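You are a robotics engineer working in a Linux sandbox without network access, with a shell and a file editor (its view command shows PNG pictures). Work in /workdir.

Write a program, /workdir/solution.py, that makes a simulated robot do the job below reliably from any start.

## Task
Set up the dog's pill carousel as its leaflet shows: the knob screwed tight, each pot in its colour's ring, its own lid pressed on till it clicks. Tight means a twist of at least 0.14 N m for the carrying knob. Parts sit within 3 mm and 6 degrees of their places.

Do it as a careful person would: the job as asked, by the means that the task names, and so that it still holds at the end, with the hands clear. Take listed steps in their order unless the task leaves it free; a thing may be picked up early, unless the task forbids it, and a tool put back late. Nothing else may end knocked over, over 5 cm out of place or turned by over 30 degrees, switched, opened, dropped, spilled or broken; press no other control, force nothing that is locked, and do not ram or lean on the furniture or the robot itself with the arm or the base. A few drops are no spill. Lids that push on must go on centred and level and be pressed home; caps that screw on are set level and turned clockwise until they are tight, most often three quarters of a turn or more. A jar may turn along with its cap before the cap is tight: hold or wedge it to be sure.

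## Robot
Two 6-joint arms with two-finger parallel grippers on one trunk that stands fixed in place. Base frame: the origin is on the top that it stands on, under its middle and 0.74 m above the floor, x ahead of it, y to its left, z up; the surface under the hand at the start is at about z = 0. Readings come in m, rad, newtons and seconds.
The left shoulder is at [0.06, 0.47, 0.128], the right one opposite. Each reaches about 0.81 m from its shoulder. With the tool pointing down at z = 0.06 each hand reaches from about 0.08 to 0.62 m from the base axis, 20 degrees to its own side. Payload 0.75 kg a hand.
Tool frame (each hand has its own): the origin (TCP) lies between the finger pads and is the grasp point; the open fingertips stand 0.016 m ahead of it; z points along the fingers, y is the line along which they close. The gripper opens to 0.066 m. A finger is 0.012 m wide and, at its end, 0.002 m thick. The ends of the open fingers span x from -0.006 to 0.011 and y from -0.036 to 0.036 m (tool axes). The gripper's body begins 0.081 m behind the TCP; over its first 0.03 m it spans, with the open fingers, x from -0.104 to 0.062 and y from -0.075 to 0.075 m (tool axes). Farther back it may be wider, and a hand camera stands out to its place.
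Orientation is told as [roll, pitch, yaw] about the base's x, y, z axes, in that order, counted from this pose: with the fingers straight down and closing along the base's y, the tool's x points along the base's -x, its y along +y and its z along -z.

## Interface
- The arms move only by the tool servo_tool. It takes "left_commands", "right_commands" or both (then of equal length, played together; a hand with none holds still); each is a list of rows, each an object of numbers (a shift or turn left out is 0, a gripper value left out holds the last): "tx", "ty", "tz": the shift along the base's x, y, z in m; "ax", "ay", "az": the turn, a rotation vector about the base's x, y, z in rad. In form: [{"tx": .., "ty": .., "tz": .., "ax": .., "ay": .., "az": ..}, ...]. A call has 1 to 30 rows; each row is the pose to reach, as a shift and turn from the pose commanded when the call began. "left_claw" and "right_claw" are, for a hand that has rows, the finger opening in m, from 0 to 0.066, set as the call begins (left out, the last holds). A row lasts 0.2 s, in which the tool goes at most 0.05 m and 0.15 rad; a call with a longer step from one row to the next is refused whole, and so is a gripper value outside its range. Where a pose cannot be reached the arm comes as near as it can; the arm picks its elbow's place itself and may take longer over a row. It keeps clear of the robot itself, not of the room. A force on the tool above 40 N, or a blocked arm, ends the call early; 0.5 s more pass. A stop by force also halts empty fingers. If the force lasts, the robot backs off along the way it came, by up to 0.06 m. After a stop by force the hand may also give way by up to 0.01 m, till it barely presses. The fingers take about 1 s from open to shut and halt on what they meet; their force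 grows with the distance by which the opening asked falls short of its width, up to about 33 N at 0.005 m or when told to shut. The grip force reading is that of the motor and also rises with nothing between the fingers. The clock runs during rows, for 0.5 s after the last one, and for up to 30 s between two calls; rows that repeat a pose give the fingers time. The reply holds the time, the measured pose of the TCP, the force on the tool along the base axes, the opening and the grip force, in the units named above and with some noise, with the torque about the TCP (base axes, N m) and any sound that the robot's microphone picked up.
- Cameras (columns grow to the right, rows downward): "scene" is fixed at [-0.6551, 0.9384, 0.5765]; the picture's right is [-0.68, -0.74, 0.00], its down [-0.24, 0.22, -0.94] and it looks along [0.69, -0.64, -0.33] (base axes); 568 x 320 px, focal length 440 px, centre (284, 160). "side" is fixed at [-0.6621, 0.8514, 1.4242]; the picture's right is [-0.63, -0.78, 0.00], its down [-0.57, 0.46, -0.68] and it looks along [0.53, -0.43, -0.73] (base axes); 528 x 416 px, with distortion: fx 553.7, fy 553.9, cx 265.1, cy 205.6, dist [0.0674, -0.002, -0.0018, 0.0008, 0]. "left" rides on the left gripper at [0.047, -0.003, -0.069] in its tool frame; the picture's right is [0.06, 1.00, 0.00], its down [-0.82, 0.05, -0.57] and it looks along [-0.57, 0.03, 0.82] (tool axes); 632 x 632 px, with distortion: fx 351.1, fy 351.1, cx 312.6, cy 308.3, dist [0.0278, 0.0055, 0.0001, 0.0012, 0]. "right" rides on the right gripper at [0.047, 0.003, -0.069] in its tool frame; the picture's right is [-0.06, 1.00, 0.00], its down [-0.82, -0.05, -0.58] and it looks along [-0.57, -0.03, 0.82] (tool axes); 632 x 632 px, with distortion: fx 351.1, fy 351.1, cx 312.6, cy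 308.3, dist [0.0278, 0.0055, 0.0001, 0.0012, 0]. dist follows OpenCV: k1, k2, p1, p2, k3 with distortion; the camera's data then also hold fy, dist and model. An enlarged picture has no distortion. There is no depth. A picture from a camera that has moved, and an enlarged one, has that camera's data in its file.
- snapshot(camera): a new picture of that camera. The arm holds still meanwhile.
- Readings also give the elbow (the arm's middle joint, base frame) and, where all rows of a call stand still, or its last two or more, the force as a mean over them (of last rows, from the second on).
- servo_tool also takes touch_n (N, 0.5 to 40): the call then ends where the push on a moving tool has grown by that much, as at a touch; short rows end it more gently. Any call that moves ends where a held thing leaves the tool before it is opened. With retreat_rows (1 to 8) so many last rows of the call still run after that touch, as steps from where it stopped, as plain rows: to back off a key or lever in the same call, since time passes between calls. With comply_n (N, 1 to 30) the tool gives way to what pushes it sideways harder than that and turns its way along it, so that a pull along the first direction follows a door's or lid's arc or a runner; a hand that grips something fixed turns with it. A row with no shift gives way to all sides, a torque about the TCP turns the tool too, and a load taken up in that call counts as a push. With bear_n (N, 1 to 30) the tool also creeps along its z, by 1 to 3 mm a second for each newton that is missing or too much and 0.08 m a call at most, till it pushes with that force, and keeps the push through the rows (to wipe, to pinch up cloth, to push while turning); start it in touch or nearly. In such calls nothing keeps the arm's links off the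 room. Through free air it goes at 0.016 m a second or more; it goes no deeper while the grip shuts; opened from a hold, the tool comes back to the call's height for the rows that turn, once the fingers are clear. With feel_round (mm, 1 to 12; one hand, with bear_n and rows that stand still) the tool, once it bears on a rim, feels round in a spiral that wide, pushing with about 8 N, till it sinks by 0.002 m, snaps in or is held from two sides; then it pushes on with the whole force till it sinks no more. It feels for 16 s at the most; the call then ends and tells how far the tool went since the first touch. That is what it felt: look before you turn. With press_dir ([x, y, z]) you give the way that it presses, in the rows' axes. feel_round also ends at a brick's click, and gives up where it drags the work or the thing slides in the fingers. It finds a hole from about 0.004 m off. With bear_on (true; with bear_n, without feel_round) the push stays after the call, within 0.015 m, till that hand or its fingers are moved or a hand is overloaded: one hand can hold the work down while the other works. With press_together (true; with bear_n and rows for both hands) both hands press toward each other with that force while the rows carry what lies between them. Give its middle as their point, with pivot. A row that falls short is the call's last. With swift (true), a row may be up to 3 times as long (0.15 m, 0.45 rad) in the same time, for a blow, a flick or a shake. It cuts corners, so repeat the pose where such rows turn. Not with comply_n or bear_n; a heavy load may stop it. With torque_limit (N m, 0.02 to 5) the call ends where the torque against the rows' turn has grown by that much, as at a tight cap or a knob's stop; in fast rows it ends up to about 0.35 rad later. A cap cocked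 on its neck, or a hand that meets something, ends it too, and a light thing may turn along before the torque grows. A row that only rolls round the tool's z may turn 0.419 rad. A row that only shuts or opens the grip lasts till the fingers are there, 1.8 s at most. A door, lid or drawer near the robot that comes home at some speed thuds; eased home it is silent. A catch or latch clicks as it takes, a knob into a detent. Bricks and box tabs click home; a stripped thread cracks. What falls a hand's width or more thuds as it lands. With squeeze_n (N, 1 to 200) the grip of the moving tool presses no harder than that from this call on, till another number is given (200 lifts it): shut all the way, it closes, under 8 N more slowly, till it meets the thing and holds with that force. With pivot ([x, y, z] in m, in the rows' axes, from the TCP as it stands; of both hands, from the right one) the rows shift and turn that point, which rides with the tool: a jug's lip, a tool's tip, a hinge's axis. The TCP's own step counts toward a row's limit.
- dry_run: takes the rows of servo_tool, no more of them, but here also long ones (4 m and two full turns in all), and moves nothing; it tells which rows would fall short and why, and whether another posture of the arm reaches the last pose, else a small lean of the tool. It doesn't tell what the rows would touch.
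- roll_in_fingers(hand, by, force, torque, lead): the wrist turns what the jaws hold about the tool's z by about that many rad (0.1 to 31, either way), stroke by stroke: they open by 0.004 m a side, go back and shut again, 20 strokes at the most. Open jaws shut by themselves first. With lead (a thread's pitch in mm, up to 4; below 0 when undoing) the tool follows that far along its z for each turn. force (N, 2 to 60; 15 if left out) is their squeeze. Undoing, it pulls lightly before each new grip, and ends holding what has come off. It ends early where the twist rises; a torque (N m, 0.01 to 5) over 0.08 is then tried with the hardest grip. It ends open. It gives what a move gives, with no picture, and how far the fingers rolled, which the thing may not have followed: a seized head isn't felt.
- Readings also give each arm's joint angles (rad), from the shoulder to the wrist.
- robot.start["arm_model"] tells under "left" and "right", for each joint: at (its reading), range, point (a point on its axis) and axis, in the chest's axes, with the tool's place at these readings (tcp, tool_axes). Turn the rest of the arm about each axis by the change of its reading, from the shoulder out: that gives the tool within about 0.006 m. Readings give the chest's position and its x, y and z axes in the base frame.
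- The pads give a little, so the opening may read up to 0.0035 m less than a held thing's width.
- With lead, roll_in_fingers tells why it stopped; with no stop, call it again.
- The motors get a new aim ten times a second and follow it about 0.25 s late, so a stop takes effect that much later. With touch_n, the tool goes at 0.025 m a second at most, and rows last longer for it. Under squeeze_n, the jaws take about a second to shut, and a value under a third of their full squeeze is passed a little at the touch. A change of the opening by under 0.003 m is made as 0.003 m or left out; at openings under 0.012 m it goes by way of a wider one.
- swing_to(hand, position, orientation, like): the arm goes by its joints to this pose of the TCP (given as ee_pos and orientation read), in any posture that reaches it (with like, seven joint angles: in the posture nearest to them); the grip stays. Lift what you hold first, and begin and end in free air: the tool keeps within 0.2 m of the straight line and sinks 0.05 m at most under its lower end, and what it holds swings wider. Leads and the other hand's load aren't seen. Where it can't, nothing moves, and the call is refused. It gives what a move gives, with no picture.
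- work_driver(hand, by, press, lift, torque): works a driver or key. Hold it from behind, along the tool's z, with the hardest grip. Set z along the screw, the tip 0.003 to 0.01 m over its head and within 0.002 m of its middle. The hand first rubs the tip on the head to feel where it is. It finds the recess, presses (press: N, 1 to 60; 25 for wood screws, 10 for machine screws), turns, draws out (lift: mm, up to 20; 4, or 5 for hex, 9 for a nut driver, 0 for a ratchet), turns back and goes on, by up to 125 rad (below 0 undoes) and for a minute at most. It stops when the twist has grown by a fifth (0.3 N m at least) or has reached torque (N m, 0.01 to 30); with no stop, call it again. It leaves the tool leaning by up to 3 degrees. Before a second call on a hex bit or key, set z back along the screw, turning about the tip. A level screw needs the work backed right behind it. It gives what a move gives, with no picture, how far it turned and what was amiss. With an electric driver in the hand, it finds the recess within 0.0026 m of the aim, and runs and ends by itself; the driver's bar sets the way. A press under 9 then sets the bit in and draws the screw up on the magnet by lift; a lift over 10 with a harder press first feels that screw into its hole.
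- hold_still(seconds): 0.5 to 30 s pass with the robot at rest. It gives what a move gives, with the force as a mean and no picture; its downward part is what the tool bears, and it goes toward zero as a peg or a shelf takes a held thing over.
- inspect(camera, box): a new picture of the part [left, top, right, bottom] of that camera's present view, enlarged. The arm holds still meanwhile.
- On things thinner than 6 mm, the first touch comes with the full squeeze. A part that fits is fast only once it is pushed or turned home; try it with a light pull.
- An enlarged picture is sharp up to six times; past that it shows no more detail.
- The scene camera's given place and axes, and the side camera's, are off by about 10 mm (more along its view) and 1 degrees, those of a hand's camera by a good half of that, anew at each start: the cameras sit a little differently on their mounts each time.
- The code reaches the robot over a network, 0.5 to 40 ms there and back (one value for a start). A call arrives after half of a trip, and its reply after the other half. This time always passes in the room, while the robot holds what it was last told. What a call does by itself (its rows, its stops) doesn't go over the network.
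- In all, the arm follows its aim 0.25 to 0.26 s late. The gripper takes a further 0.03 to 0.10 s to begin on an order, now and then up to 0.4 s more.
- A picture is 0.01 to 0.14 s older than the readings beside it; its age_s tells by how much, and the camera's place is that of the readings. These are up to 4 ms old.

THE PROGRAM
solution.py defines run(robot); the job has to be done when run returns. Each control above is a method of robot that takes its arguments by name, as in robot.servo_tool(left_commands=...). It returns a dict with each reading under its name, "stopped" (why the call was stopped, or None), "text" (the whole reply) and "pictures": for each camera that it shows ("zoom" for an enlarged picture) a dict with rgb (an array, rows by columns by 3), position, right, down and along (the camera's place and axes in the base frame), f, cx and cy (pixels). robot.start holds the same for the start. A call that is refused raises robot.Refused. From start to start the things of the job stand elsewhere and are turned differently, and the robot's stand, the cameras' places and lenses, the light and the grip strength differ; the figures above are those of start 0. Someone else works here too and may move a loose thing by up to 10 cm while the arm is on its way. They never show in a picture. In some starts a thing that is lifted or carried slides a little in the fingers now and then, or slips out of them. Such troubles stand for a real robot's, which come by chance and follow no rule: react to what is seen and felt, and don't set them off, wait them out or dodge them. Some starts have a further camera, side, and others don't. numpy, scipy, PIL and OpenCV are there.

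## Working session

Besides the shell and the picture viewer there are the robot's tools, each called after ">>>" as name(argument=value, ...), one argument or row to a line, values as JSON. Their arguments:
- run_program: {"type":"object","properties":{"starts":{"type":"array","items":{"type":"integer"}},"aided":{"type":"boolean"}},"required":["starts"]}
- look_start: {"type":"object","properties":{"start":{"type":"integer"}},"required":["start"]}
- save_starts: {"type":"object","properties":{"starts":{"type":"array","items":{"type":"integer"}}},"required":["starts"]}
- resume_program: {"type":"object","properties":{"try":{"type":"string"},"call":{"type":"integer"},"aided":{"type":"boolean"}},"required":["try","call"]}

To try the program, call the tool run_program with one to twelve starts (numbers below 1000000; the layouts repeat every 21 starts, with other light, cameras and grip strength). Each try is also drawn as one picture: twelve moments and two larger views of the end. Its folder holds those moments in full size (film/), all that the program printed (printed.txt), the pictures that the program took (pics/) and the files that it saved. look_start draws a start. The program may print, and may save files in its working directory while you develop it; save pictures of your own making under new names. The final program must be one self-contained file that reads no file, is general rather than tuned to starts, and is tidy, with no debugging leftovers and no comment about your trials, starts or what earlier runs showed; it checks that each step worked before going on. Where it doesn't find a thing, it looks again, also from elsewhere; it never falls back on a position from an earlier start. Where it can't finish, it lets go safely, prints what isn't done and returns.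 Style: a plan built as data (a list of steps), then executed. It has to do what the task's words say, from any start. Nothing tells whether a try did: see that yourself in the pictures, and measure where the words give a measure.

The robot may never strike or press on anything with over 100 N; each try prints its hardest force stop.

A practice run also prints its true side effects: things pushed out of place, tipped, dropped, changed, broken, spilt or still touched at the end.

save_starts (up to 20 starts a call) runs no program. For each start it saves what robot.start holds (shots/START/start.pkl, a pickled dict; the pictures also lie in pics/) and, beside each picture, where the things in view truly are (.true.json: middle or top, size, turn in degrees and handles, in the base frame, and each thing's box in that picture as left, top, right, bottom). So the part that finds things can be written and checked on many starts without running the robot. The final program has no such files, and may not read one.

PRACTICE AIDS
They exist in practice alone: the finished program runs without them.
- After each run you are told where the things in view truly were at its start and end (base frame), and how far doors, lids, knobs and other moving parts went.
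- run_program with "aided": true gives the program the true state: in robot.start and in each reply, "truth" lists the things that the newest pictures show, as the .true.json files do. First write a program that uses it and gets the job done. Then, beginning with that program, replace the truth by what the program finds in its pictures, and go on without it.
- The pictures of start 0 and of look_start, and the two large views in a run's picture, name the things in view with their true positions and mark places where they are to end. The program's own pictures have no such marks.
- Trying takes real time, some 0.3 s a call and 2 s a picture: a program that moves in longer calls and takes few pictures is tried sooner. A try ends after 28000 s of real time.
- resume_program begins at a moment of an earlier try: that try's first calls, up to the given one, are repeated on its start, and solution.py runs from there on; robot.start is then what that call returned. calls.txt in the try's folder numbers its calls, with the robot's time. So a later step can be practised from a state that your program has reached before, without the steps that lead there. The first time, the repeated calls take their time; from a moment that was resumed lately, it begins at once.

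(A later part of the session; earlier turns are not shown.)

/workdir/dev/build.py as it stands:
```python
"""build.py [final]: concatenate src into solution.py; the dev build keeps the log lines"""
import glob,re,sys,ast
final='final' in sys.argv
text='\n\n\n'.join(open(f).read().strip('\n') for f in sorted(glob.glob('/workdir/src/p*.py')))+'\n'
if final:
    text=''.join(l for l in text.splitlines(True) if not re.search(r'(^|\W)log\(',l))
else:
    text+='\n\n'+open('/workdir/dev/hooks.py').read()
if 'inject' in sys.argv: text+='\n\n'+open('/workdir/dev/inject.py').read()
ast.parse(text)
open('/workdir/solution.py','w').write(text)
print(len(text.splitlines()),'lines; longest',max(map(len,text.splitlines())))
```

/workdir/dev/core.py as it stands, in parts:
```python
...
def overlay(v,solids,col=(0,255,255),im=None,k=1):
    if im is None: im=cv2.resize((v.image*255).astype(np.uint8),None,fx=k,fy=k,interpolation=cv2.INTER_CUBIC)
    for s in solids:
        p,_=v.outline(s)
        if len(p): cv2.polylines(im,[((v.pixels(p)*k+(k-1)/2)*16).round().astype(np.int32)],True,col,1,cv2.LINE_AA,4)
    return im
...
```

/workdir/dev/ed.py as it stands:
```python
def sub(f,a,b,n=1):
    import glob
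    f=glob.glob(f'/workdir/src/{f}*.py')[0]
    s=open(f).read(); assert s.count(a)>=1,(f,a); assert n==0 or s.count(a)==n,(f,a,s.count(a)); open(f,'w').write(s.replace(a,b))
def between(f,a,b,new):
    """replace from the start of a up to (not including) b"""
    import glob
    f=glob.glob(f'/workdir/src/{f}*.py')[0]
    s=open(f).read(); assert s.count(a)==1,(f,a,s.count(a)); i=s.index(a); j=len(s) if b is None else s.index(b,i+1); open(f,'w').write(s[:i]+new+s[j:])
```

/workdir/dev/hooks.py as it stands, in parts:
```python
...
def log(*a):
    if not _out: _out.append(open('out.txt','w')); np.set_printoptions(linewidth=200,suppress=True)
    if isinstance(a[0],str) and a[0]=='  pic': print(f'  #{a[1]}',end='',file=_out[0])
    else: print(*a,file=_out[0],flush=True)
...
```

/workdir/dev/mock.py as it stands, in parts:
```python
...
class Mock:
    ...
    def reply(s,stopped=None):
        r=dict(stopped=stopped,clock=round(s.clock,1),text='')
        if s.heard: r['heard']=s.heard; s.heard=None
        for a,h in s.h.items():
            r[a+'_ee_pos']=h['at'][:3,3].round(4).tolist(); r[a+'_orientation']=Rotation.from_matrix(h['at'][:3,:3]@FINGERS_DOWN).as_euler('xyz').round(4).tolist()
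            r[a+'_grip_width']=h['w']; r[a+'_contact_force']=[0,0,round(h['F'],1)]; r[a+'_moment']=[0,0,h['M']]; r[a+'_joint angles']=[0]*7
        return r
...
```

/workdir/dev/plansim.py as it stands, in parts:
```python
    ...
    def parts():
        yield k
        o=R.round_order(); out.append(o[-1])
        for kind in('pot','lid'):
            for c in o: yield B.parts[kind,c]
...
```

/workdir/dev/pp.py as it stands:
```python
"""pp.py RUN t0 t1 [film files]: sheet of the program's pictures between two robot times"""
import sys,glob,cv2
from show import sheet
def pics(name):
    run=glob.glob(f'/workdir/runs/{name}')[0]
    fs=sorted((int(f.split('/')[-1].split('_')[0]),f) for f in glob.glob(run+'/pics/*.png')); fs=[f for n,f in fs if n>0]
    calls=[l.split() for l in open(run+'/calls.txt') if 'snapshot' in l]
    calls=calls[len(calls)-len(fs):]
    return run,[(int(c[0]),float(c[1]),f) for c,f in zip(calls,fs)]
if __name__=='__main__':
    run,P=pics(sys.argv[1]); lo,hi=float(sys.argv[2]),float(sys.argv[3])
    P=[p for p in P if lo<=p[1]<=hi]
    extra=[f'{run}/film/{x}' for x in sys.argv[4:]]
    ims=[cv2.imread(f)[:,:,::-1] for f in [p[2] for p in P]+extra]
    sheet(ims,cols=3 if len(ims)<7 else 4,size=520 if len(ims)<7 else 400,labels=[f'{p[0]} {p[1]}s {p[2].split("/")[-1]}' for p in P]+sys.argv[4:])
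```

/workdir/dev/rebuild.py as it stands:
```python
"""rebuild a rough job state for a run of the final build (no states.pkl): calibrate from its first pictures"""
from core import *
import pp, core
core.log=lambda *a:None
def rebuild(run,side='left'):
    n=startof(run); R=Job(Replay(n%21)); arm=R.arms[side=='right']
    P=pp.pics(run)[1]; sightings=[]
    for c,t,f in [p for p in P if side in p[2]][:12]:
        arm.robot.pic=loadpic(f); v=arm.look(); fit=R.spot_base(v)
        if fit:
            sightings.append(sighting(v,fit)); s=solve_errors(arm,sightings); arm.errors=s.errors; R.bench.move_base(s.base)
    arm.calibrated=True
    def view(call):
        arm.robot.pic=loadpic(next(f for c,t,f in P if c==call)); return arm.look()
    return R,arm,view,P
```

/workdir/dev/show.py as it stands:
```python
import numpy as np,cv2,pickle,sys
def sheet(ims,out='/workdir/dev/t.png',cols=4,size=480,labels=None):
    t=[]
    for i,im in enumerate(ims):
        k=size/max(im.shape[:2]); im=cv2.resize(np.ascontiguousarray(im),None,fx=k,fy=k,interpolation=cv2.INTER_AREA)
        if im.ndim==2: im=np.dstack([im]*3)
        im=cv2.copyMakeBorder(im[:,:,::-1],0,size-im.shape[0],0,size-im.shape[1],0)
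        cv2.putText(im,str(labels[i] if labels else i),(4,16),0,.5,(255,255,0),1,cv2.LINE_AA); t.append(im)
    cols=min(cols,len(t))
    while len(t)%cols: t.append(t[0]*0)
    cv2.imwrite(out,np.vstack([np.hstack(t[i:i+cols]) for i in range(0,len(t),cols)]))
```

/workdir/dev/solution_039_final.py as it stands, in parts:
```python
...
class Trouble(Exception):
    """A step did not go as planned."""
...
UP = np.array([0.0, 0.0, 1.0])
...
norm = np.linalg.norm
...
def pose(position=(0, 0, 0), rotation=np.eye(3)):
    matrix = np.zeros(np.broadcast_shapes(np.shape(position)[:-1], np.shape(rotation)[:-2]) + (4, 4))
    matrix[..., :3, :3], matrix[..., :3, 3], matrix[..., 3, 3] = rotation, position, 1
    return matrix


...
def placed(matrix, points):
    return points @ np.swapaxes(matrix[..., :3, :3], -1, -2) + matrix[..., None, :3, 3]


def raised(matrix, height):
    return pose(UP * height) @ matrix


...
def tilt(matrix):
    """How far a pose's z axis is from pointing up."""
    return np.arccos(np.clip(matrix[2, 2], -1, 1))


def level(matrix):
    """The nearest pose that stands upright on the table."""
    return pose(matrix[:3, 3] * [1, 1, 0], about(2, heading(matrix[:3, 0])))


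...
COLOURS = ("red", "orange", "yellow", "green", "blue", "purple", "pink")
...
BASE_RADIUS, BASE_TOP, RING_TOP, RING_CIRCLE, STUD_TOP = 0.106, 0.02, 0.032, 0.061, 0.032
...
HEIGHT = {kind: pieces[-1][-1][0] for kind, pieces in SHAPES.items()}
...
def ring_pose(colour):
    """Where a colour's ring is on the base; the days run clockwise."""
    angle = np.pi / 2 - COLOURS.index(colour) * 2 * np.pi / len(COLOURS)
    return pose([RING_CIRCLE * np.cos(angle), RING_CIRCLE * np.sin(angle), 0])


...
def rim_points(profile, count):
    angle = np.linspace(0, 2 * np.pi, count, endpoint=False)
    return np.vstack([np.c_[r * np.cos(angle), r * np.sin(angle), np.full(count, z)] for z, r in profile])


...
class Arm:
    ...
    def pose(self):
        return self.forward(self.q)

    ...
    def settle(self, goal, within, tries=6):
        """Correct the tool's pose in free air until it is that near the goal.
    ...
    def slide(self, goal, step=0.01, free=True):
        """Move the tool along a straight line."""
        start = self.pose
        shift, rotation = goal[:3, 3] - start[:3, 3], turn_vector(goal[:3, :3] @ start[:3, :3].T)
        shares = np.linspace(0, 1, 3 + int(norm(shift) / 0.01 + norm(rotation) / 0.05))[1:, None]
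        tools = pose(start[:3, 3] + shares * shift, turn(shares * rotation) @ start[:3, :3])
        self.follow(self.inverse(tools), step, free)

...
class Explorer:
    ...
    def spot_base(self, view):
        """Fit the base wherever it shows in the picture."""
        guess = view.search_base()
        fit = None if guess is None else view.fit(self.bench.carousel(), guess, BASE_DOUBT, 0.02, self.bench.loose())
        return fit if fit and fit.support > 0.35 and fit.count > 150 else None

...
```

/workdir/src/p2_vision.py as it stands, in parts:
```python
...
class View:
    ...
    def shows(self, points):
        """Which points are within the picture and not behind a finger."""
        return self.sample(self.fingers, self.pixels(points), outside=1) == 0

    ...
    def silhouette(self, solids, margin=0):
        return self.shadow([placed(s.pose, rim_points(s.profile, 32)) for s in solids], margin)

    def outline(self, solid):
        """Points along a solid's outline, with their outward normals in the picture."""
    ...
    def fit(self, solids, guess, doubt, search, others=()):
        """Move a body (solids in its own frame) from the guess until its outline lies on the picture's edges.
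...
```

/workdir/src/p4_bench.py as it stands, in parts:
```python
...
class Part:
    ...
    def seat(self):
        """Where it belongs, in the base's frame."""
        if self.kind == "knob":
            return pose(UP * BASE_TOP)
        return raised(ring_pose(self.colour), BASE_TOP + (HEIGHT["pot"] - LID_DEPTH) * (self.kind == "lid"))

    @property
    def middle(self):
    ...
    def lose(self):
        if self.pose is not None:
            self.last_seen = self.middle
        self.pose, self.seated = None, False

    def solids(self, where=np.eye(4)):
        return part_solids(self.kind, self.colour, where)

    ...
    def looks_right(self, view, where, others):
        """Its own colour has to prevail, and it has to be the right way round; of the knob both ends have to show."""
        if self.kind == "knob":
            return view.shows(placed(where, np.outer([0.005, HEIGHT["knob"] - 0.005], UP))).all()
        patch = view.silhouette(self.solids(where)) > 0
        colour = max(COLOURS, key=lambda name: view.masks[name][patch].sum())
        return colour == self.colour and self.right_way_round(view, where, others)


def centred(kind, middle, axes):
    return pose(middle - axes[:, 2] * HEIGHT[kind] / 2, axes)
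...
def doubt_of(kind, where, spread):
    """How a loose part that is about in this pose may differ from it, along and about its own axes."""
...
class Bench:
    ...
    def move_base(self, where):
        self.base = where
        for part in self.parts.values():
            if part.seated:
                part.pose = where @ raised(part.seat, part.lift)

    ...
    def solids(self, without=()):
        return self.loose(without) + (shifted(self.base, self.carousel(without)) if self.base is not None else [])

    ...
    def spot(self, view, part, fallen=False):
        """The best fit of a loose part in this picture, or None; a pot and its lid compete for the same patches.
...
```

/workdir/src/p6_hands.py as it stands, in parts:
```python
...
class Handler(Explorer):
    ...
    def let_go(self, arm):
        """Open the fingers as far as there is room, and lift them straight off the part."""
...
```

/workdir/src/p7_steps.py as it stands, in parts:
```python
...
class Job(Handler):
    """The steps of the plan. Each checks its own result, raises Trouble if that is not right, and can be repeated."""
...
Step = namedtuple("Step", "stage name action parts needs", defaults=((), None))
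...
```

```bash
cd /workdir/dev && cat > c138e.py <<'EOF'
from rebuild import *
from show import sheet
R,arm,view,P=rebuild('039_start138','right')
B=R.bench; k=B.parts['knob','grey']; arm.reply=dict(arm.reply); arm.reply['right_grip_width']=0.066
f=R.spot_base(view(219)); B.move_base(level(f.pose))
ims=[]
for c in (303,309,321,353,365,376):
    v=view(c); f=B.spot(v,k,fallen=True); print(c,f.pose[:3,3].round(3))
    ims.append((overlay(v,k.solids(f.pose)),str(c)))
sheet([i for i,_ in ims],cols=3,size=520,labels=[l for _,l in ims])
EOF
OMP_NUM_THREADS=1 python c138e.py 2>&1 | tail
```

```text
303 [ 0.38  -0.464  0.079]
309 [ 0.392 -0.463 -0.   ]
321 [ 0.392 -0.47   0.   ]
353 [ 0.39  -0.462  0.   ]
365 [ 0.39 -0.47  0.  ]
376 [ 0.39  -0.462  0.   ]
```

View /workdir/dev/t.png

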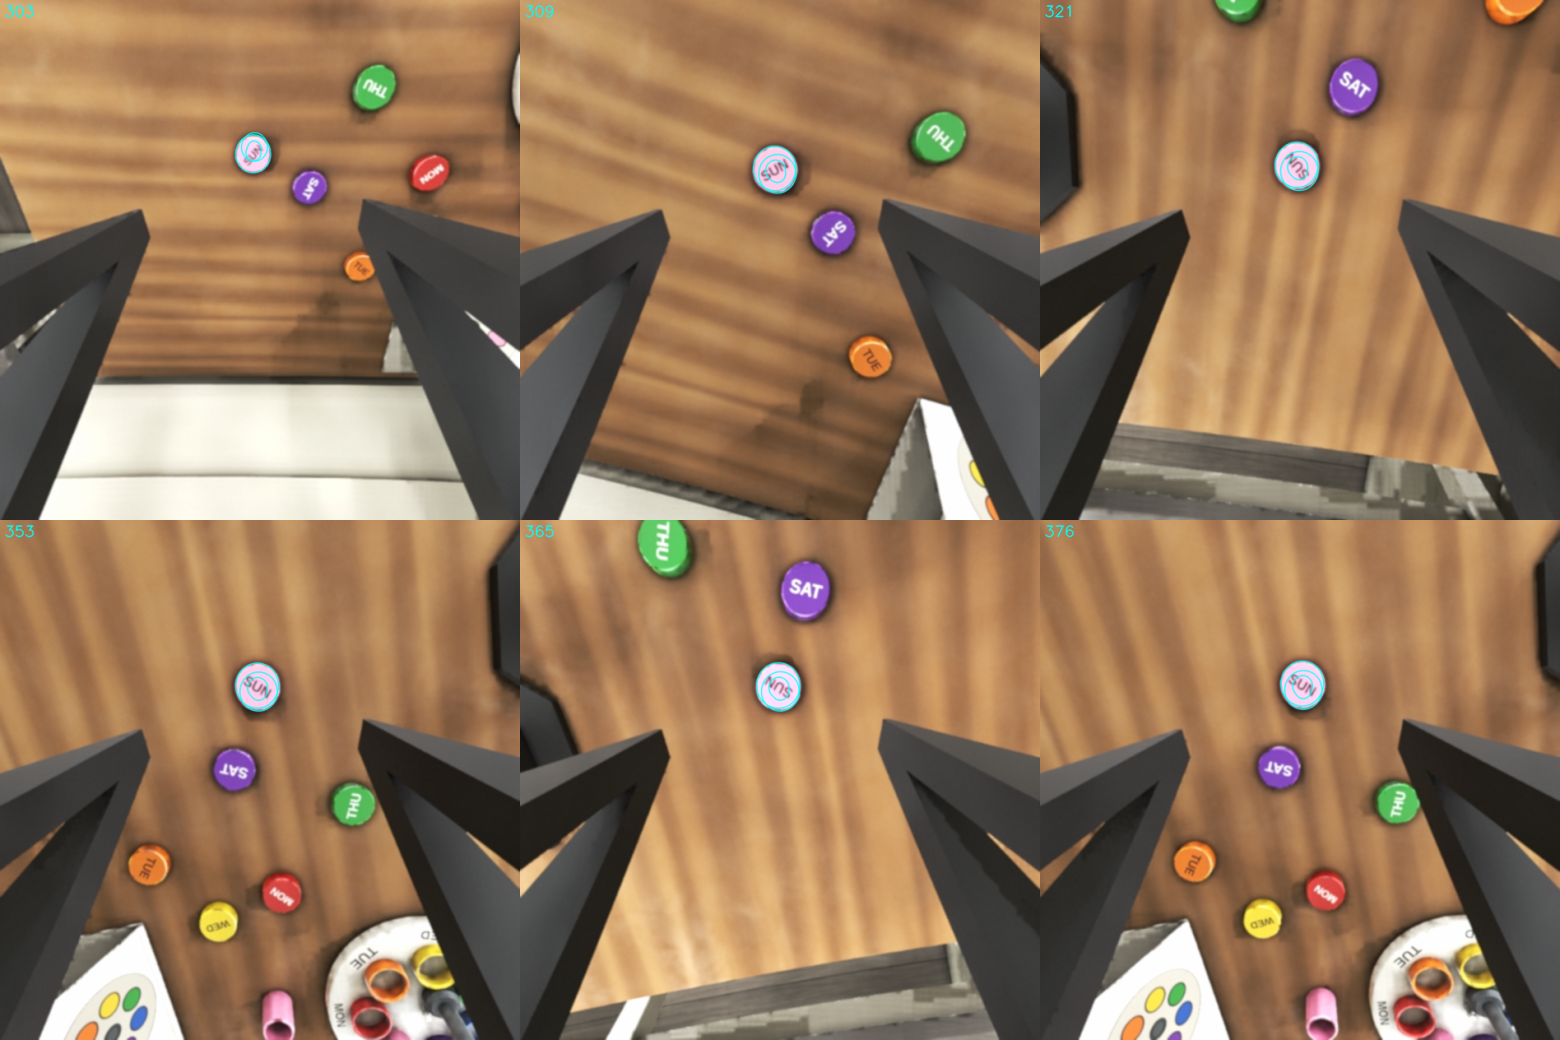

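```bash
cd /workdir/dev && python - <<'EOF'
from ed import sub
sub('p4','''        if self.kind == "knob":
            return view.shows(placed(where, np.outer([0.005, HEIGHT["knob"] - 0.005], UP))).all()
        patch = view.silhouette(self.solids(where)) > 0
        colour = max(COLOURS, key=lambda name: view.masks[name][patch].sum())
        return colour''','''        patch = view.silhouette(self.solids(where)) > 0
        colour = max(COLOURS, key=lambda name: view.masks[name][patch].sum())
        if self.kind == "knob":
            ends = placed(where, np.outer([0.005, HEIGHT["knob"] - 0.005], UP))
            return view.shows(ends).all() and view.masks[colour][patch].mean() < 0.4
        return colour''')
sub('p4','''Its own colour has to prevail, and it has to be the right way round; of the knob both ends have to show.''','''Its own colour has to prevail, and it has to be the right way round; the knob has to show whole and grey.''')
EOF
cat > fp.py <<'EOF'
from rebuild import *
import sys
run=sys.argv[1]; out=[]
for side in ('left','right'):
    R,arm,view,P=rebuild(run,side); B=R.bench; k=B.parts['knob','grey']
    for c,t,f in [p for p in P if side in p[2]][:16]:
        v=view(c)
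        if not v.shows(placed(B.base,np.array([[0,0,0.05]]))).all(): continue
        G=list(B.base@pose(rim_points([(BASE_TOP,0.021)],14)))+[B.base@raised(ring_pose(c),BASE_TOP) for c in COLOURS]
        F=[v.fit(k.solids(),g,doubt_of('knob',g,0.01),0.008,B.solids([k])) for g in G]
        F=[(f.support if f.count>25 and k.looks_right(v,f.pose,[]) else 0) for f in F]
        out.append((max(F[:14]),max(F[14:])))
out=np.array(out); print(run,len(out),np.sort(out[:,0])[::-1][:4].round(2),np.sort(out[:,1])[::-1][:4].round(2))
EOF
nproc; ls ../runs | grep -E '^03[79]_' | OMP_NUM_THREADS=1 xargs -P 4 -n 1 python fp.py 2>&1 | tail -30
```

```text
2
037_start128 23 [0.25 0.24 0.23 0.22] [0.35 0.34 0.34 0.33]
037_start126 21 [0.24 0.23 0.23 0.21] [0.39 0.33 0.28 0.27]
037_start129 23 [0.23 0.22 0.22 0.21] [0.3  0.24 0.24 0.23]
037_start127 22 [0.28 0.24 0.22 0.21] [0.37 0.3  0.28 0.27]
037_start130 23 [0.25 0.22 0.22 0.19] [0.38 0.31 0.29 0.27]
037_start133 21 [0.26 0.21 0.19 0.19] [0.34 0.28 0.22 0.22]
037_start132 24 [0.21 0.21 0.21 0.19] [0.3  0.29 0.28 0.26]
037_start131 23 [0.28 0.23 0.21 0.2 ] [0.34 0.32 0.31 0.3 ]
037_start136 17 [0.24 0.21 0.21 0.2 ] [0.38 0.26 0.25 0.23]
037_start135 22 [0.29 0.26 0.25 0.24] [0.31 0.31 0.29 0.28]
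037_start137 19 [0.33 0.25 0.23 0.23] [0.29 0.28 0.26 0.24]
037_start134 21 [0.28 0.25 0.2  0.2 ] [0.35 0.32 0.31 0.27]
039_start139 19 [0.23 0.22 0.21 0.21] [0.32 0.3  0.29 0.26]
039_start138 21 [0.26 0.25 0.21 0.19] [0.25 0.24 0.22 0.22]
039_start140 19 [0.25 0.22 0.21 0.21] [0.29 0.29 0.25 0.25]
039_start141 23 [0.29 0.25 0.23 0.23] [0.37 0.27 0.26 0.25]
039_start142 20 [0.24 0.23 0.21 0.2 ] [0.25 0.24 0.23 0.21]
039_start143 19 [0.2  0.2  0.2  0.19] [0.37 0.31 0.29 0.26]
039_start144 21 [0.25 0.23 0.23 0.23] [0.46 0.29 0.26 0.26]
039_start145 19 [0.26 0.22 0.22 0.21] [0.3  0.25 0.25 0.24]
039_start147 20 [0.2 0.2 0.2 0.2] [0.3  0.21 0.21 0.21]
039_start146 21 [0.25 0.25 0.24 0.21] [0.47 0.31 0.29 0.28]
039_start148 21 [0.3  0.22 0.21 0.2 ] [0.41 0.33 0.27 0.26]
039_start149 24 [0.26 0.25 0.22 0.22] [0.39 0.36 0.29 0.28]
```

```bash
cd /workdir/dev && python - <<'EOF'
from ed import sub
sub('p4','''        Of a fallen part neither end may show. A close fit then has to do, and may be the wrong way round.
        """''','''        Of a fallen part neither end may show. A close fit then has to do, and may be the wrong way round.
        Less is asked of a knob that stands beside its stud, where shade blurs its outline.
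        """''')
sub('p4','''            verdict = fit.support > 0.5 and fit.count > 25 and rival.looks_right(view, fit.pose, others)
''','''            by_stud = rival.kind == "knob" and tilt(fit.pose) < 0.1 and norm((fit.pose - self.base)[:2, 3]) < 0.03
            close = fit.support > (0.35 if by_stud else 0.5) and fit.count > 25
            verdict = close and rival.looks_right(view, fit.pose, others)
''')
sub('p4','''            yield from self.base @ pose(rim_points([(BASE_TOP, 0.021)], 14))
            yield from (self.base @ raised(ring_pose(colour), BASE_TOP) for colour in COLOURS)
''','''            yield from self.base @ pose(rim_points([(BASE_TOP, 0.021)], 14))
            yield from self.base @ raised(np.array([ring_pose(colour) for colour in COLOURS]), BASE_TOP)
''')
EOF
OMP_NUM_THREADS=1 python c138d.py 2>&1 | grep spot; cat mm.sh; cat recall.py | head -40
```

```text
spot 207 1.6 [ 14. -18.  20.] [ 0. -0.  1.] 0.36 133
spot 209 2.9 [ 15. -18.  19.] [0. 0. 1.] 0.44 174
spot 223 2.0 [ 15. -18.  20.] [ 0. -0.  1.] 0.48 87
spot 225 1.6 [ 15. -18.  20.] [ 0. -0.  1.] 0.37 72
spot 259 1.9 [ 14. -18.  20.] [ 0. -0.  1.] 0.47 62
spot 262 1.5 [ 14. -18.  20.] [ 0. -0.  1.] 0.37 62
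spot 270 2.5 [ 15. -18.  20.] [-0.  0.  1.] 0.57 49
spot 272 1.6 [ 15. -18.  20.] [0. 0. 1.] 0.43 67
spot 296 1.8 [ 14. -18.  20.] [ 0. -0.  1.] 0.44 59
spot 299 1.7 [ 13. -18.  20.] [ 0. -0.  1.] 0.37 62
spot 317 1.5 [ 14. -18.  20.] [0. 0. 1.] 0.42 86
spot 339 1.9 [ 15. -18.  20.] [0. 0. 1.] 0.36 89
spot 351 1.7 [ 15. -18.  20.] [-0.  0.  1.] 0.5 84
spot 361 1.8 [ 14. -17.  20.] [0. 0. 1.] 0.42 86
spot 374 1.8 [ 15. -18.  20.] [-0.  0.  1.] 0.47 85
spot 404 1.8 [ 15. -18.  20.] [-0.  0.  1.] 0.51 86
#!/bin/bash
# mm.sh rate seed starts...
r=$1; s=$2; shift 2
printf '%s\n' "$@" | xargs -P2 -I{} sh -c "OMP_NUM_THREADS=1 timeout 900 python mock.py {} $r $s > mo/m{}_$s.txt 2>&1"
for n in "$@"; do echo "== $n"; grep -E "TROUBLE|RESULT|Error|>>>|Not done" mo/m${n}_$s.txt | cut -c1-170 | head -${H:-30}; done
"""recall.py [kinds]: how often loose parts that are in view are found in the survey pictures of earlier runs"""
import sys,collections,core
from core import *
from multiprocessing import Pool
core.log=lambda *a:None
kinds=sys.argv[1].split(',')
def one(run):
    cv2.setNumThreads(1)
    S=states(run); tags=[s[1] for s in S]
    try: i=tags.index('survey the table'); j=tags.index('have the base within reach')
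    except ValueError: return []
    ref=S[j][2]['parts']; out=[]
    for n,side,s in S[i+1:j]:
        if side not in('left','right'): continue
        R=job_at(run,s); arm=R.arms[side=='right']; arm.robot.pic=loadpic(picfile(run,n)); v=arm.look()
        for k,p in R.bench.parts.items():
            if p.kind not in kinds or ref[k]['pose'] is None: continue
            T=ref[k]['pose']; pts=np.vstack([placed(T,rim_points(pr,12)) for pr in SHAPES[p.kind]])
            vis=v.shows(pts).mean() if (v.local(pts)[:,2]>0).all() else 0; d=norm(v.local(T[:3,3]))
            t0=time.time(); f=R.bench.spot(v,p); dt=time.time()-t0
            err=None if f is None else norm((f.pose-T)[:3,3])
            out.append((run,n,k,vis,d,err,f and f.support,dt))
    return out
if __name__=='__main__':
    runs=[os.path.basename(d) for d in sorted(glob.glob('/workdir/runs/03[034]_*'))]
    rows=sum(Pool(2).map(one,runs),[])
    c=collections.defaultdict(lambda:[0,0,0])
    for run,n,k,vis,d,err,sup,dt in rows:
        good=err is not None and err<.03
        if vis>.9 and d<.5:
            c[k][0]+=1; c[k][1]+=good
            if not good and len(sys.argv)>2: print('miss',run,n,k,round(d,2))
        elif good: c[k][2]+=1
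        if err is not None and not good: print('FALSE',run,n,k,round(err,3),round(sup,2),round(vis,2))
    for k,(a,b,e) in c.items(): print(k,f'{b}/{a} +{e}',end='; ')
    print('\ntime',round(np.mean([r[-1] for r in rows]),3))
```

```bash
cd /workdir/dev && (OMP_NUM_THREADS=1 timeout 500 python recall.py knob 2>&1 | tail -8); grep -i "knob" recall_after.txt | tail -3 | cut -c1-400
```

```text
FALSE 034_start108 64 ('knob', 'grey') 0.076 0.59 0.58
('knob', 'grey') 71/72 +4; 
time 0.342
FALSE 034_start108 64 ('knob', 'grey') 0.076 0.59 0.58
('lid', 'red') 90/90 +25; ('lid', 'orange') 76/76 +27; ('lid', 'blue') 81/81 +28; ('knob', 'grey') 71/72 +4; ('pot', 'blue') 74/74 +33; ('lid', 'green') 75/76 +15; ('lid', 'pink') 93/93 +12; ('pot', 'red') 107/107 +36; ('pot', 'yellow') 90/90 +39; ('pot', 'green') 79/85 +36; ('pot', 'pink') 93/93 +36; ('lid', 'yellow') 84/84 +21; ('lid', 'purple') 76/77 +24; ('pot', 'purple') 95/96 +32; ('pot', 'o
```

```bash
cd /workdir/dev && ./mm.sh 0.1 1 2 10 7 15
```

```text
== 2
>>> drop the knob side [ 0.348 -0.47   0.133]
TROUBLE screw the knob tight the knob has slipped 215.7 
>>> drop the purple pot up [0.174 0.04  0.166]
TROUBLE seat the purple pot the purple pot has slipped 513.4 
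>>> drop the red pot side [ 0.222 -0.036  0.098]
TROUBLE seat the red pot the red pot has slipped 611.7 
TROUBLE seat the red pot the red pot is the other way round 668.1 
RESULT ['2', '0.1', '1'] [] 1224 72
== 10
>>> drop the purple pot over [ 0.138 -0.172  0.083]
TROUBLE seat the purple pot the purple pot has slipped 443.3 
>>> drop the yellow lid up [ 0.187 -0.189  0.092]
TROUBLE press the yellow lid on the yellow lid has slipped 1014.3 
>>> moved the blue lid [-0.055 -0.014  0.   ]
TROUBLE press the blue lid on the blue lid has moved 1097.2 
>>> base moved [0.061 0.043 0.   ]
TROUBLE check the red lid the base is not where it was 1165.6 
RESULT ['10', '0.1', '1'] [] 1191 69
== 7
>>> drop the purple pot over [ 0.084 -0.101  0.086]
TROUBLE seat the purple pot the purple pot has slipped 434.8 
TROUBLE seat the purple pot the purple pot is not where it was 461.5 
>>> slide the pink pot
TROUBLE seat the pink pot the pink pot has slid in the fingers 593.2 
>>> moved the blue lid [-0.036 -0.017  0.   ]
>>> moved the green lid [ 0.075 -0.021  0.   ]
>>> moved the green lid [-0.003  0.046  0.   ]
TROUBLE press the green lid on the green lid has moved 1084.7 
TROUBLE press the green lid on the green lid is the other way round 1091.8 
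>>> slide the green lid
TROUBLE press the blue lid on the blue lid has moved 1136.8 
>>> drop the blue lid up [ 0.253 -0.216  0.133]
TROUBLE press the blue lid on the blue lid has slipped 1154.9 
RESULT ['7', '0.1', '1'] [] 1251 68
== 15
>>> drop the yellow pot up [0.214 0.045 0.073]
TROUBLE seat the yellow pot the yellow pot has slipped 632.9 
>>> drop the red lid up [ 0.394 -0.247  0.059]
TROUBLE press the red lid on the red lid has slipped 880.1 
RESULT ['15', '0.1', '1'] [] 1086 54
```

```bash
cd /workdir && cat > dev/inject_stud.py <<'EOF'
# dev only: put the knob down beside its stud once, to exercise the recovery; the try ends after the knob
import zlib as _zlib
_line_up, _done = Job.line_up, []
def _beside(self, arm, height, within, search=0.004):
    goal = _line_up(self, arm, height, within, search)
    if arm.load.kind == 'knob' and within < 0.001 and not _done:
        _done.append(1)
        g = np.random.default_rng(_zlib.crc32(arm.robot.start['pictures']['left']['rgb'].tobytes()))
        angle = np.pi / 2 - (g.integers(7) + 0.5) * 2 * np.pi / 7
        goal = pose(self.bench.base[:3, :3] @ [0.0228 * np.cos(angle), 0.0228 * np.sin(angle), 0]) @ goal
        arm.settle(raised(goal, height), 0.0008, 4)
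        leave = g.random() < 0.65
        log('>>> beside the stud', 'left there' if leave else 'held')
        if leave:
            arm.slide(raised(goal, -0.001), 0.004, free=False)
            part = arm.load
            self.let_go(arm); part.lose()
            raise Trouble('left beside the stud')
    return goal
Job.line_up = _beside
closing_steps = lambda colours: [Step("end", "take the hands clear", Job.stand_back)]
EOF
sed -i "s#^ast.parse(text)#if 'stud' in sys.argv: text+='\\\\n\\\\n'+open('/workdir/dev/inject_stud.py').read()\nast.parse(text)#" dev/build.py && tail -6 dev/build.py && python dev/build.py stud && cp -r src src_bak_040
```

```text
    text+='\n\n'+open('/workdir/dev/hooks.py').read()
if 'inject' in sys.argv: text+='\n\n'+open('/workdir/dev/inject.py').read()
if 'stud' in sys.argv: text+='\n\n'+open('/workdir/dev/inject_stud.py').read()
ast.parse(text)
open('/workdir/solution.py','w').write(text)
print(len(text.splitlines()),'lines; longest',max(map(len,text.splitlines())))
1989 lines; longest 342
```

>>> run_program(
  starts=[138,1,4,8,14,17],
)

```text
start 138: the program ran to its end; ended at 678 s after 315 calls; force stops 0; side effects: none; picture: runs/040_start138/film.png
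truly, at the start (base frame, m): pill carousel base middle [0.283, -0.072, 0.016], turned -92.0 degrees; day pot middle [0.418, 0.314, 0.017], turned 180.0 degrees; day pot middle [0.221, 0.118, 0.017], turned 96.0 degrees; day pot middle [0.409, 0.088, 0.017], turned -167.0 degrees; day pot middle [0.453, 0.203, 0.017], turned 45.0 degrees; day pot middle [0.306, 0.081, 0.017], turned -173.0 degrees; day pot middle [0.265, 0.309, 0.017], turned -107.0 degrees; day pot middle [0.445, -0.091, 0.017], turned -139.0 degrees; day lid middle [0.406, -0.242, 0.006], turned -49.0 degrees; day lid middle [0.542, -0.308, 0.006], turned 50.0 degrees; day lid middle [0.486, -0.221, 0.006], turned 5.0 degrees; day lid middle [0.311, -0.328, 0.006], turned -112.0 degrees; day lid middle [0.491, 0.114, 0.006], turned -75.0 degrees; day lid middle [0.422, -0.392, 0.006], turned -27.0 degrees; day lid middle [0.38, -0.465, 0.006], turned 136.0 degrees; carrying knob middle [0.271, -0.43, 0.017], turned -43.0 degrees
truly, at the end (base frame, m): pill carousel base middle [0.283, -0.072, 0.016], turned -93.0 degrees; day pot middle [0.418, 0.314, 0.017], turned 180.0 degrees; day pot middle [0.221, 0.118, 0.017], turned 96.0 degrees; day pot middle [0.409, 0.088, 0.017], turned -167.0 degrees; day pot middle [0.453, 0.203, 0.017], turned 45.0 degrees; day pot middle [0.306, 0.081, 0.017], turned -173.0 degrees; day pot middle [0.265, 0.309, 0.017], turned -107.0 degrees; day pot middle [0.445, -0.091, 0.017], turned -139.0 degrees; day lid middle [0.406, -0.242, 0.006], turned -49.0 degrees; day lid middle [0.542, -0.308, 0.006], turned 50.0 degrees; day lid middle [0.486, -0.221, 0.006], turned 5.0 degrees; day lid middle [0.311, -0.328, 0.006], turned -112.0 degrees; day lid middle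 [0.491, 0.114, 0.006], turned -75.0 degrees; day lid middle [0.422, -0.392, 0.006], turned -27.0 degrees; day lid middle [0.396, -0.468, 0.006], turned 141.0 degrees; carrying knob middle [0.283, -0.072, 0.06], turned 142.0 degrees
screw the knob tight: the right arm was stopped: stopped in row 5 (right hand): the held thing left the tool; the commanded pose is now the measured one
screw the knob tight: left beside the stud
The pill carousel is set up.

start 1: the program ran to its end; ended at 515 s after 234 calls; force stops 0; side effects: none; picture: runs/040_start1/film.png
truly, at the start (base frame, m): pill carousel base middle [0.235, -0.142, 0.016], turned 104.0 degrees; day pot middle [0.392, 0.124, 0.017], turned 34.0 degrees; day pot middle [0.476, -0.13, 0.017], turned -72.0 degrees; day pot middle [0.18, 0.1, 0.017], turned 56.0 degrees; day pot middle [0.257, 0.054, 0.017], turned -180.0 degrees; day pot middle [0.415, -0.263, 0.017], turned 26.0 degrees; day pot middle [0.323, 0.243, 0.017], turned 128.0 degrees; day pot middle [0.308, 0.115, 0.017], turned 123.0 degrees; day lid middle [0.041, -0.32, 0.006], turned 164.0 degrees; day lid middle [0.525, -0.493, 0.006], turned 19.0 degrees; day lid middle [0.432, -0.504, 0.006], turned -145.0 degrees; day lid middle [0.27, -0.428, 0.006], turned -90.0 degrees; day lid middle [0.488, -0.401, 0.006], turned -132.0 degrees; day lid middle [0.336, -0.345, 0.006], turned -52.0 degrees; day lid middle [0.323, -0.596, 0.006], turned 176.0 degrees; carrying knob middle [0.214, -0.328, 0.017], turned -52.0 degrees
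truly, at the end (base frame, m): pill carousel base middle [0.235, -0.142, 0.016], turned 104.0 degrees; day pot middle [0.392, 0.124, 0.017], turned 34.0 degrees; day pot middle [0.476, -0.13, 0.017], turned -72.0 degrees; day pot middle [0.18, 0.1, 0.017], turned 56.0 degrees; day pot middle [0.257, 0.054, 0.017], turned -180.0 degrees; day pot middle [0.415, -0.263, 0.017], turned 26.0 degrees; day pot middle [0.323, 0.243, 0.017], turned 128.0 degrees; day pot middle [0.308, 0.115, 0.017], turned 123.0 degrees; day lid middle [0.041, -0.32, 0.006], turned 164.0 degrees; day lid middle [0.525, -0.493, 0.006], turned 19.0 degrees; day lid middle [0.432, -0.504, 0.006], turned -145.0 degrees; day lid middle [0.27, -0.428, 0.006], turned -90.0 degrees; day lid middle [0.488, -0.401, 0.006], turned -132.0 degrees; day lid middle [0.336, -0.345, 0.006], turned -52.0 degrees; day lid middle [0.323, -0.596, 0.006], turned 176.0 degrees; carrying knob middle [0.235, -0.142, 0.06], turned 165.0 degrees
screw the knob tight: the knob has missed its stud
The pill carousel is set up.

start 4: the program ran to its end; ended at 518 s after 230 calls; force stops 0; side effects: none; picture: runs/040_start4/film.png
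truly, at the start (base frame, m): pill carousel base middle [0.338, -0.072, 0.016], turned 93.0 degrees; day pot middle [0.521, -0.022, 0.017], turned 12.0 degrees; day pot middle [0.515, 0.271, 0.017], turned -101.0 degrees; day pot middle [0.596, 0.155, 0.017], turned 89.0 degrees; day pot middle [0.181, 0.169, 0.017], turned -141.0 degrees; day pot middle [0.157, 0.279, 0.017], turned -1.0 degrees; day pot middle [0.098, 0.002, 0.017], turned -143.0 degrees; day pot middle [0.302, 0.15, 0.017], turned -176.0 degrees; day lid middle [0.524, -0.133, 0.006], turned 51.0 degrees; day lid middle [0.046, -0.132, 0.006], turned 37.0 degrees; day lid middle [0.434, -0.296, 0.006], turned 141.0 degrees; day lid middle [0.424, -0.402, 0.006], turned 111.0 degrees; day lid middle [0.19, -0.275, 0.006], turned 0.0 degrees; day lid middle [0.278, -0.424, 0.006], turned 18.0 degrees; day lid middle [0.126, -0.083, 0.006], turned -109.0 degrees; carrying knob middle [0.311, -0.283, 0.017], turned 56.0 degrees
truly, at the end (base frame, m): pill carousel base middle [0.337, -0.071, 0.016], turned 93.0 degrees; day pot middle [0.521, -0.022, 0.017], turned 12.0 degrees; day pot middle [0.515, 0.271, 0.017], turned -101.0 degrees; day pot middle [0.596, 0.155, 0.017], turned 89.0 degrees; day pot middle [0.181, 0.169, 0.017], turned -141.0 degrees; day pot middle [0.157, 0.279, 0.017], turned -1.0 degrees; day pot middle [0.098, 0.002, 0.017], turned -143.0 degrees; day pot middle [0.302, 0.15, 0.017], turned -176.0 degrees; day lid middle [0.524, -0.133, 0.006], turned 51.0 degrees; day lid middle [0.046, -0.132, 0.006], turned 37.0 degrees; day lid middle [0.434, -0.296, 0.006], turned 141.0 degrees; day lid middle [0.424, -0.402, 0.006], turned 111.0 degrees; day lid middle [0.19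, -0.275, 0.006], turned 0.0 degrees; day lid middle [0.278, -0.424, 0.006], turned 18.0 degrees; day lid middle [0.126, -0.083, 0.006], turned -109.0 degrees; carrying knob middle [0.337, -0.071, 0.06], turned -38.0 degrees
screw the knob tight: left beside the stud
The pill carousel is set up.

start 8: the program ran to its end; ended at 546 s after 240 calls; force stops 0; side effects: none; picture: runs/040_start8/film.png
truly, at the start (base frame, m): pill carousel base middle [0.225, -0.07, 0.016], turned -90.0 degrees; day pot middle [0.246, 0.268, 0.017], turned 138.0 degrees; day pot middle [0.146, 0.201, 0.017], turned 9.0 degrees; day pot middle [0.37, 0.183, 0.017], turned 137.0 degrees; day pot middle [0.1, 0.096, 0.017], turned -103.0 degrees; day pot middle [0.199, 0.107, 0.017], turned -123.0 degrees; day pot middle [0.333, 0.092, 0.017], turned 142.0 degrees; day pot middle [0.03, 0.203, 0.017], turned 75.0 degrees; day lid middle [0.291, -0.224, 0.006], turned 136.0 degrees; day lid middle [0.399, -0.351, 0.006], turned 27.0 degrees; day lid middle [-0.023, -0.228, 0.006], turned -38.0 degrees; day lid middle [0.167, -0.271, 0.006], turned -174.0 degrees; day lid middle [0.268, -0.36, 0.006], turned 5.0 degrees; day lid middle [0.344, -0.451, 0.006], turned -96.0 degrees; day lid middle [-0.011, -0.31, 0.006], turned 134.0 degrees; carrying knob middle [0.232, -0.437, 0.017], turned 7.0 degrees
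truly, at the end (base frame, m): pill carousel base middle [0.225, -0.07, 0.016], turned -90.0 degrees; day pot middle [0.246, 0.268, 0.017], turned 138.0 degrees; day pot middle [0.146, 0.201, 0.017], turned 9.0 degrees; day pot middle [0.37, 0.183, 0.017], turned 137.0 degrees; day pot middle [0.1, 0.096, 0.017], turned -103.0 degrees; day pot middle [0.199, 0.107, 0.017], turned -123.0 degrees; day pot middle [0.333, 0.092, 0.017], turned 142.0 degrees; day pot middle [0.03, 0.203, 0.017], turned 75.0 degrees; day lid middle [0.291, -0.224, 0.006], turned 136.0 degrees; day lid middle [0.399, -0.351, 0.006], turned 27.0 degrees; day lid middle [-0.023, -0.228, 0.006], turned -38.0 degrees; day lid middle [0.167, -0.271, 0.006], turned -174.0 degrees; day lid middle [0.268, -0.36, 0.006], turned 5.0 degrees; day lid middle [0.344, -0.451, 0.006], turned -96.0 degrees; day lid middle [-0.011, -0.31, 0.006], turned 134.0 degrees; carrying knob middle [0.225, -0.07, 0.06], turned 160.0 degrees
screw the knob tight: left beside the stud
The pill carousel is set up.

start 14: the program ran to its end; ended at 617 s after 274 calls; force stops 0; side effects: none; picture: runs/040_start14/film.png
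truly, at the start (base frame, m): pill carousel base middle [0.182, -0.095, 0.016], turned -98.0 degrees; day pot middle [0.186, 0.173, 0.017], turned -72.0 degrees; day pot middle [-0.103, 0.175, 0.017], turned 172.0 degrees; day pot middle [0.108, 0.194, 0.017], turned -157.0 degrees; day pot middle [0.444, 0.191, 0.017], turned -70.0 degrees; day pot middle [-0.094, 0.078, 0.017], turned 14.0 degrees; day pot middle [0.363, 0.216, 0.017], turned -89.0 degrees; day pot middle [0.1, 0.072, 0.017], turned -90.0 degrees; day lid middle [0.352, -0.115, 0.006], turned -138.0 degrees; day lid middle [0.21, -0.279, 0.006], turned -91.0 degrees; day lid middle [0.038, -0.317, 0.006], turned -73.0 degrees; day lid middle [0.003, -0.169, 0.006], turned -110.0 degrees; day lid middle [0.317, -0.4, 0.006], turned -43.0 degrees; day lid middle [0.186, 0.076, 0.006], turned 130.0 degrees; day lid middle [0.229, -0.441, 0.006], turned -162.0 degrees; carrying knob middle [0.33, -0.316, 0.017], turned -148.0 degrees
truly, at the end (base frame, m): pill carousel base middle [0.182, -0.095, 0.016], turned -98.0 degrees; day pot middle [0.186, 0.173, 0.017], turned -72.0 degrees; day pot middle [-0.103, 0.175, 0.017], turned 172.0 degrees; day pot middle [0.108, 0.194, 0.017], turned -157.0 degrees; day pot middle [0.444, 0.191, 0.017], turned -70.0 degrees; day pot middle [-0.094, 0.078, 0.017], turned 14.0 degrees; day pot middle [0.363, 0.216, 0.017], turned -89.0 degrees; day pot middle [0.1, 0.072, 0.017], turned -90.0 degrees; day lid middle [0.352, -0.115, 0.006], turned -138.0 degrees; day lid middle [0.21, -0.279, 0.006], turned -91.0 degrees; day lid middle [0.038, -0.317, 0.006], turned -73.0 degrees; day lid middle [0.003, -0.169, 0.006], turned -110.0 degrees; day lid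 middle [0.317, -0.4, 0.006], turned -43.0 degrees; day lid middle [0.186, 0.076, 0.006], turned 130.0 degrees; day lid middle [0.229, -0.441, 0.006], turned -162.0 degrees; carrying knob middle [0.182, -0.095, 0.06], turned 98.0 degrees
screw the knob tight: the knob has missed its stud
The pill carousel is set up.

start 17: the program ran to its end; ended at 544 s after 239 calls; force stops 0; side effects: none; picture: runs/040_start17/film.png
truly, at the start (base frame, m): pill carousel base middle [0.252, -0.083, 0.016], turned -84.0 degrees; day pot middle [0.121, 0.248, 0.017], turned -142.0 degrees; day pot middle [0.338, 0.167, 0.017], turned 33.0 degrees; day pot middle [0.313, 0.244, 0.017], turned -43.0 degrees; day pot middle [0.32, 0.097, 0.017], turned 43.0 degrees; day pot middle [0.4, 0.076, 0.017], turned 68.0 degrees; day pot middle [0.2, 0.088, 0.017], turned -59.0 degrees; day pot middle [0.195, 0.24, 0.017], turned 59.0 degrees; day lid middle [0.386, -0.365, 0.006], turned -145.0 degrees; day lid middle [0.24, -0.397, 0.006], turned 174.0 degrees; day lid middle [0.007, -0.245, 0.006], turned -133.0 degrees; day lid middle [0.416, -0.534, 0.006], turned 113.0 degrees; day lid middle [0.413, -0.156, 0.006], turned 100.0 degrees; day lid middle [0.304, -0.368, 0.006], turned -175.0 degrees; day lid middle [0.261, -0.515, 0.006], turned -171.0 degrees; carrying knob middle [0.344, -0.276, 0.017], turned 138.0 degrees
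truly, at the end (base frame, m): pill carousel base middle [0.252, -0.083, 0.016], turned -84.0 degrees; day pot middle [0.121, 0.248, 0.017], turned -142.0 degrees; day pot middle [0.338, 0.167, 0.017], turned 33.0 degrees; day pot middle [0.313, 0.244, 0.017], turned -43.0 degrees; day pot middle [0.32, 0.097, 0.017], turned 43.0 degrees; day pot middle [0.4, 0.076, 0.017], turned 68.0 degrees; day pot middle [0.2, 0.088, 0.017], turned -59.0 degrees; day pot middle [0.195, 0.24, 0.017], turned 59.0 degrees; day lid middle [0.386, -0.365, 0.006], turned -145.0 degrees; day lid middle [0.24, -0.397, 0.006], turned 174.0 degrees; day lid middle [0.007, -0.245, 0.006], turned -133.0 degrees; day lid middle [0.416, -0.534, 0.006], turned 113.0 degrees; day lid middle [0.413, -0.156, 0.006], turned 100.0 degrees; day lid middle [0.304, -0.368, 0.006], turned -175.0 degrees; day lid middle [0.261, -0.515, 0.006], turned -171.0 degrees; carrying knob middle [0.252, -0.083, 0.06], turned -5.0 degrees
screw the knob tight: left beside the stud
The pill carousel is set up.
```

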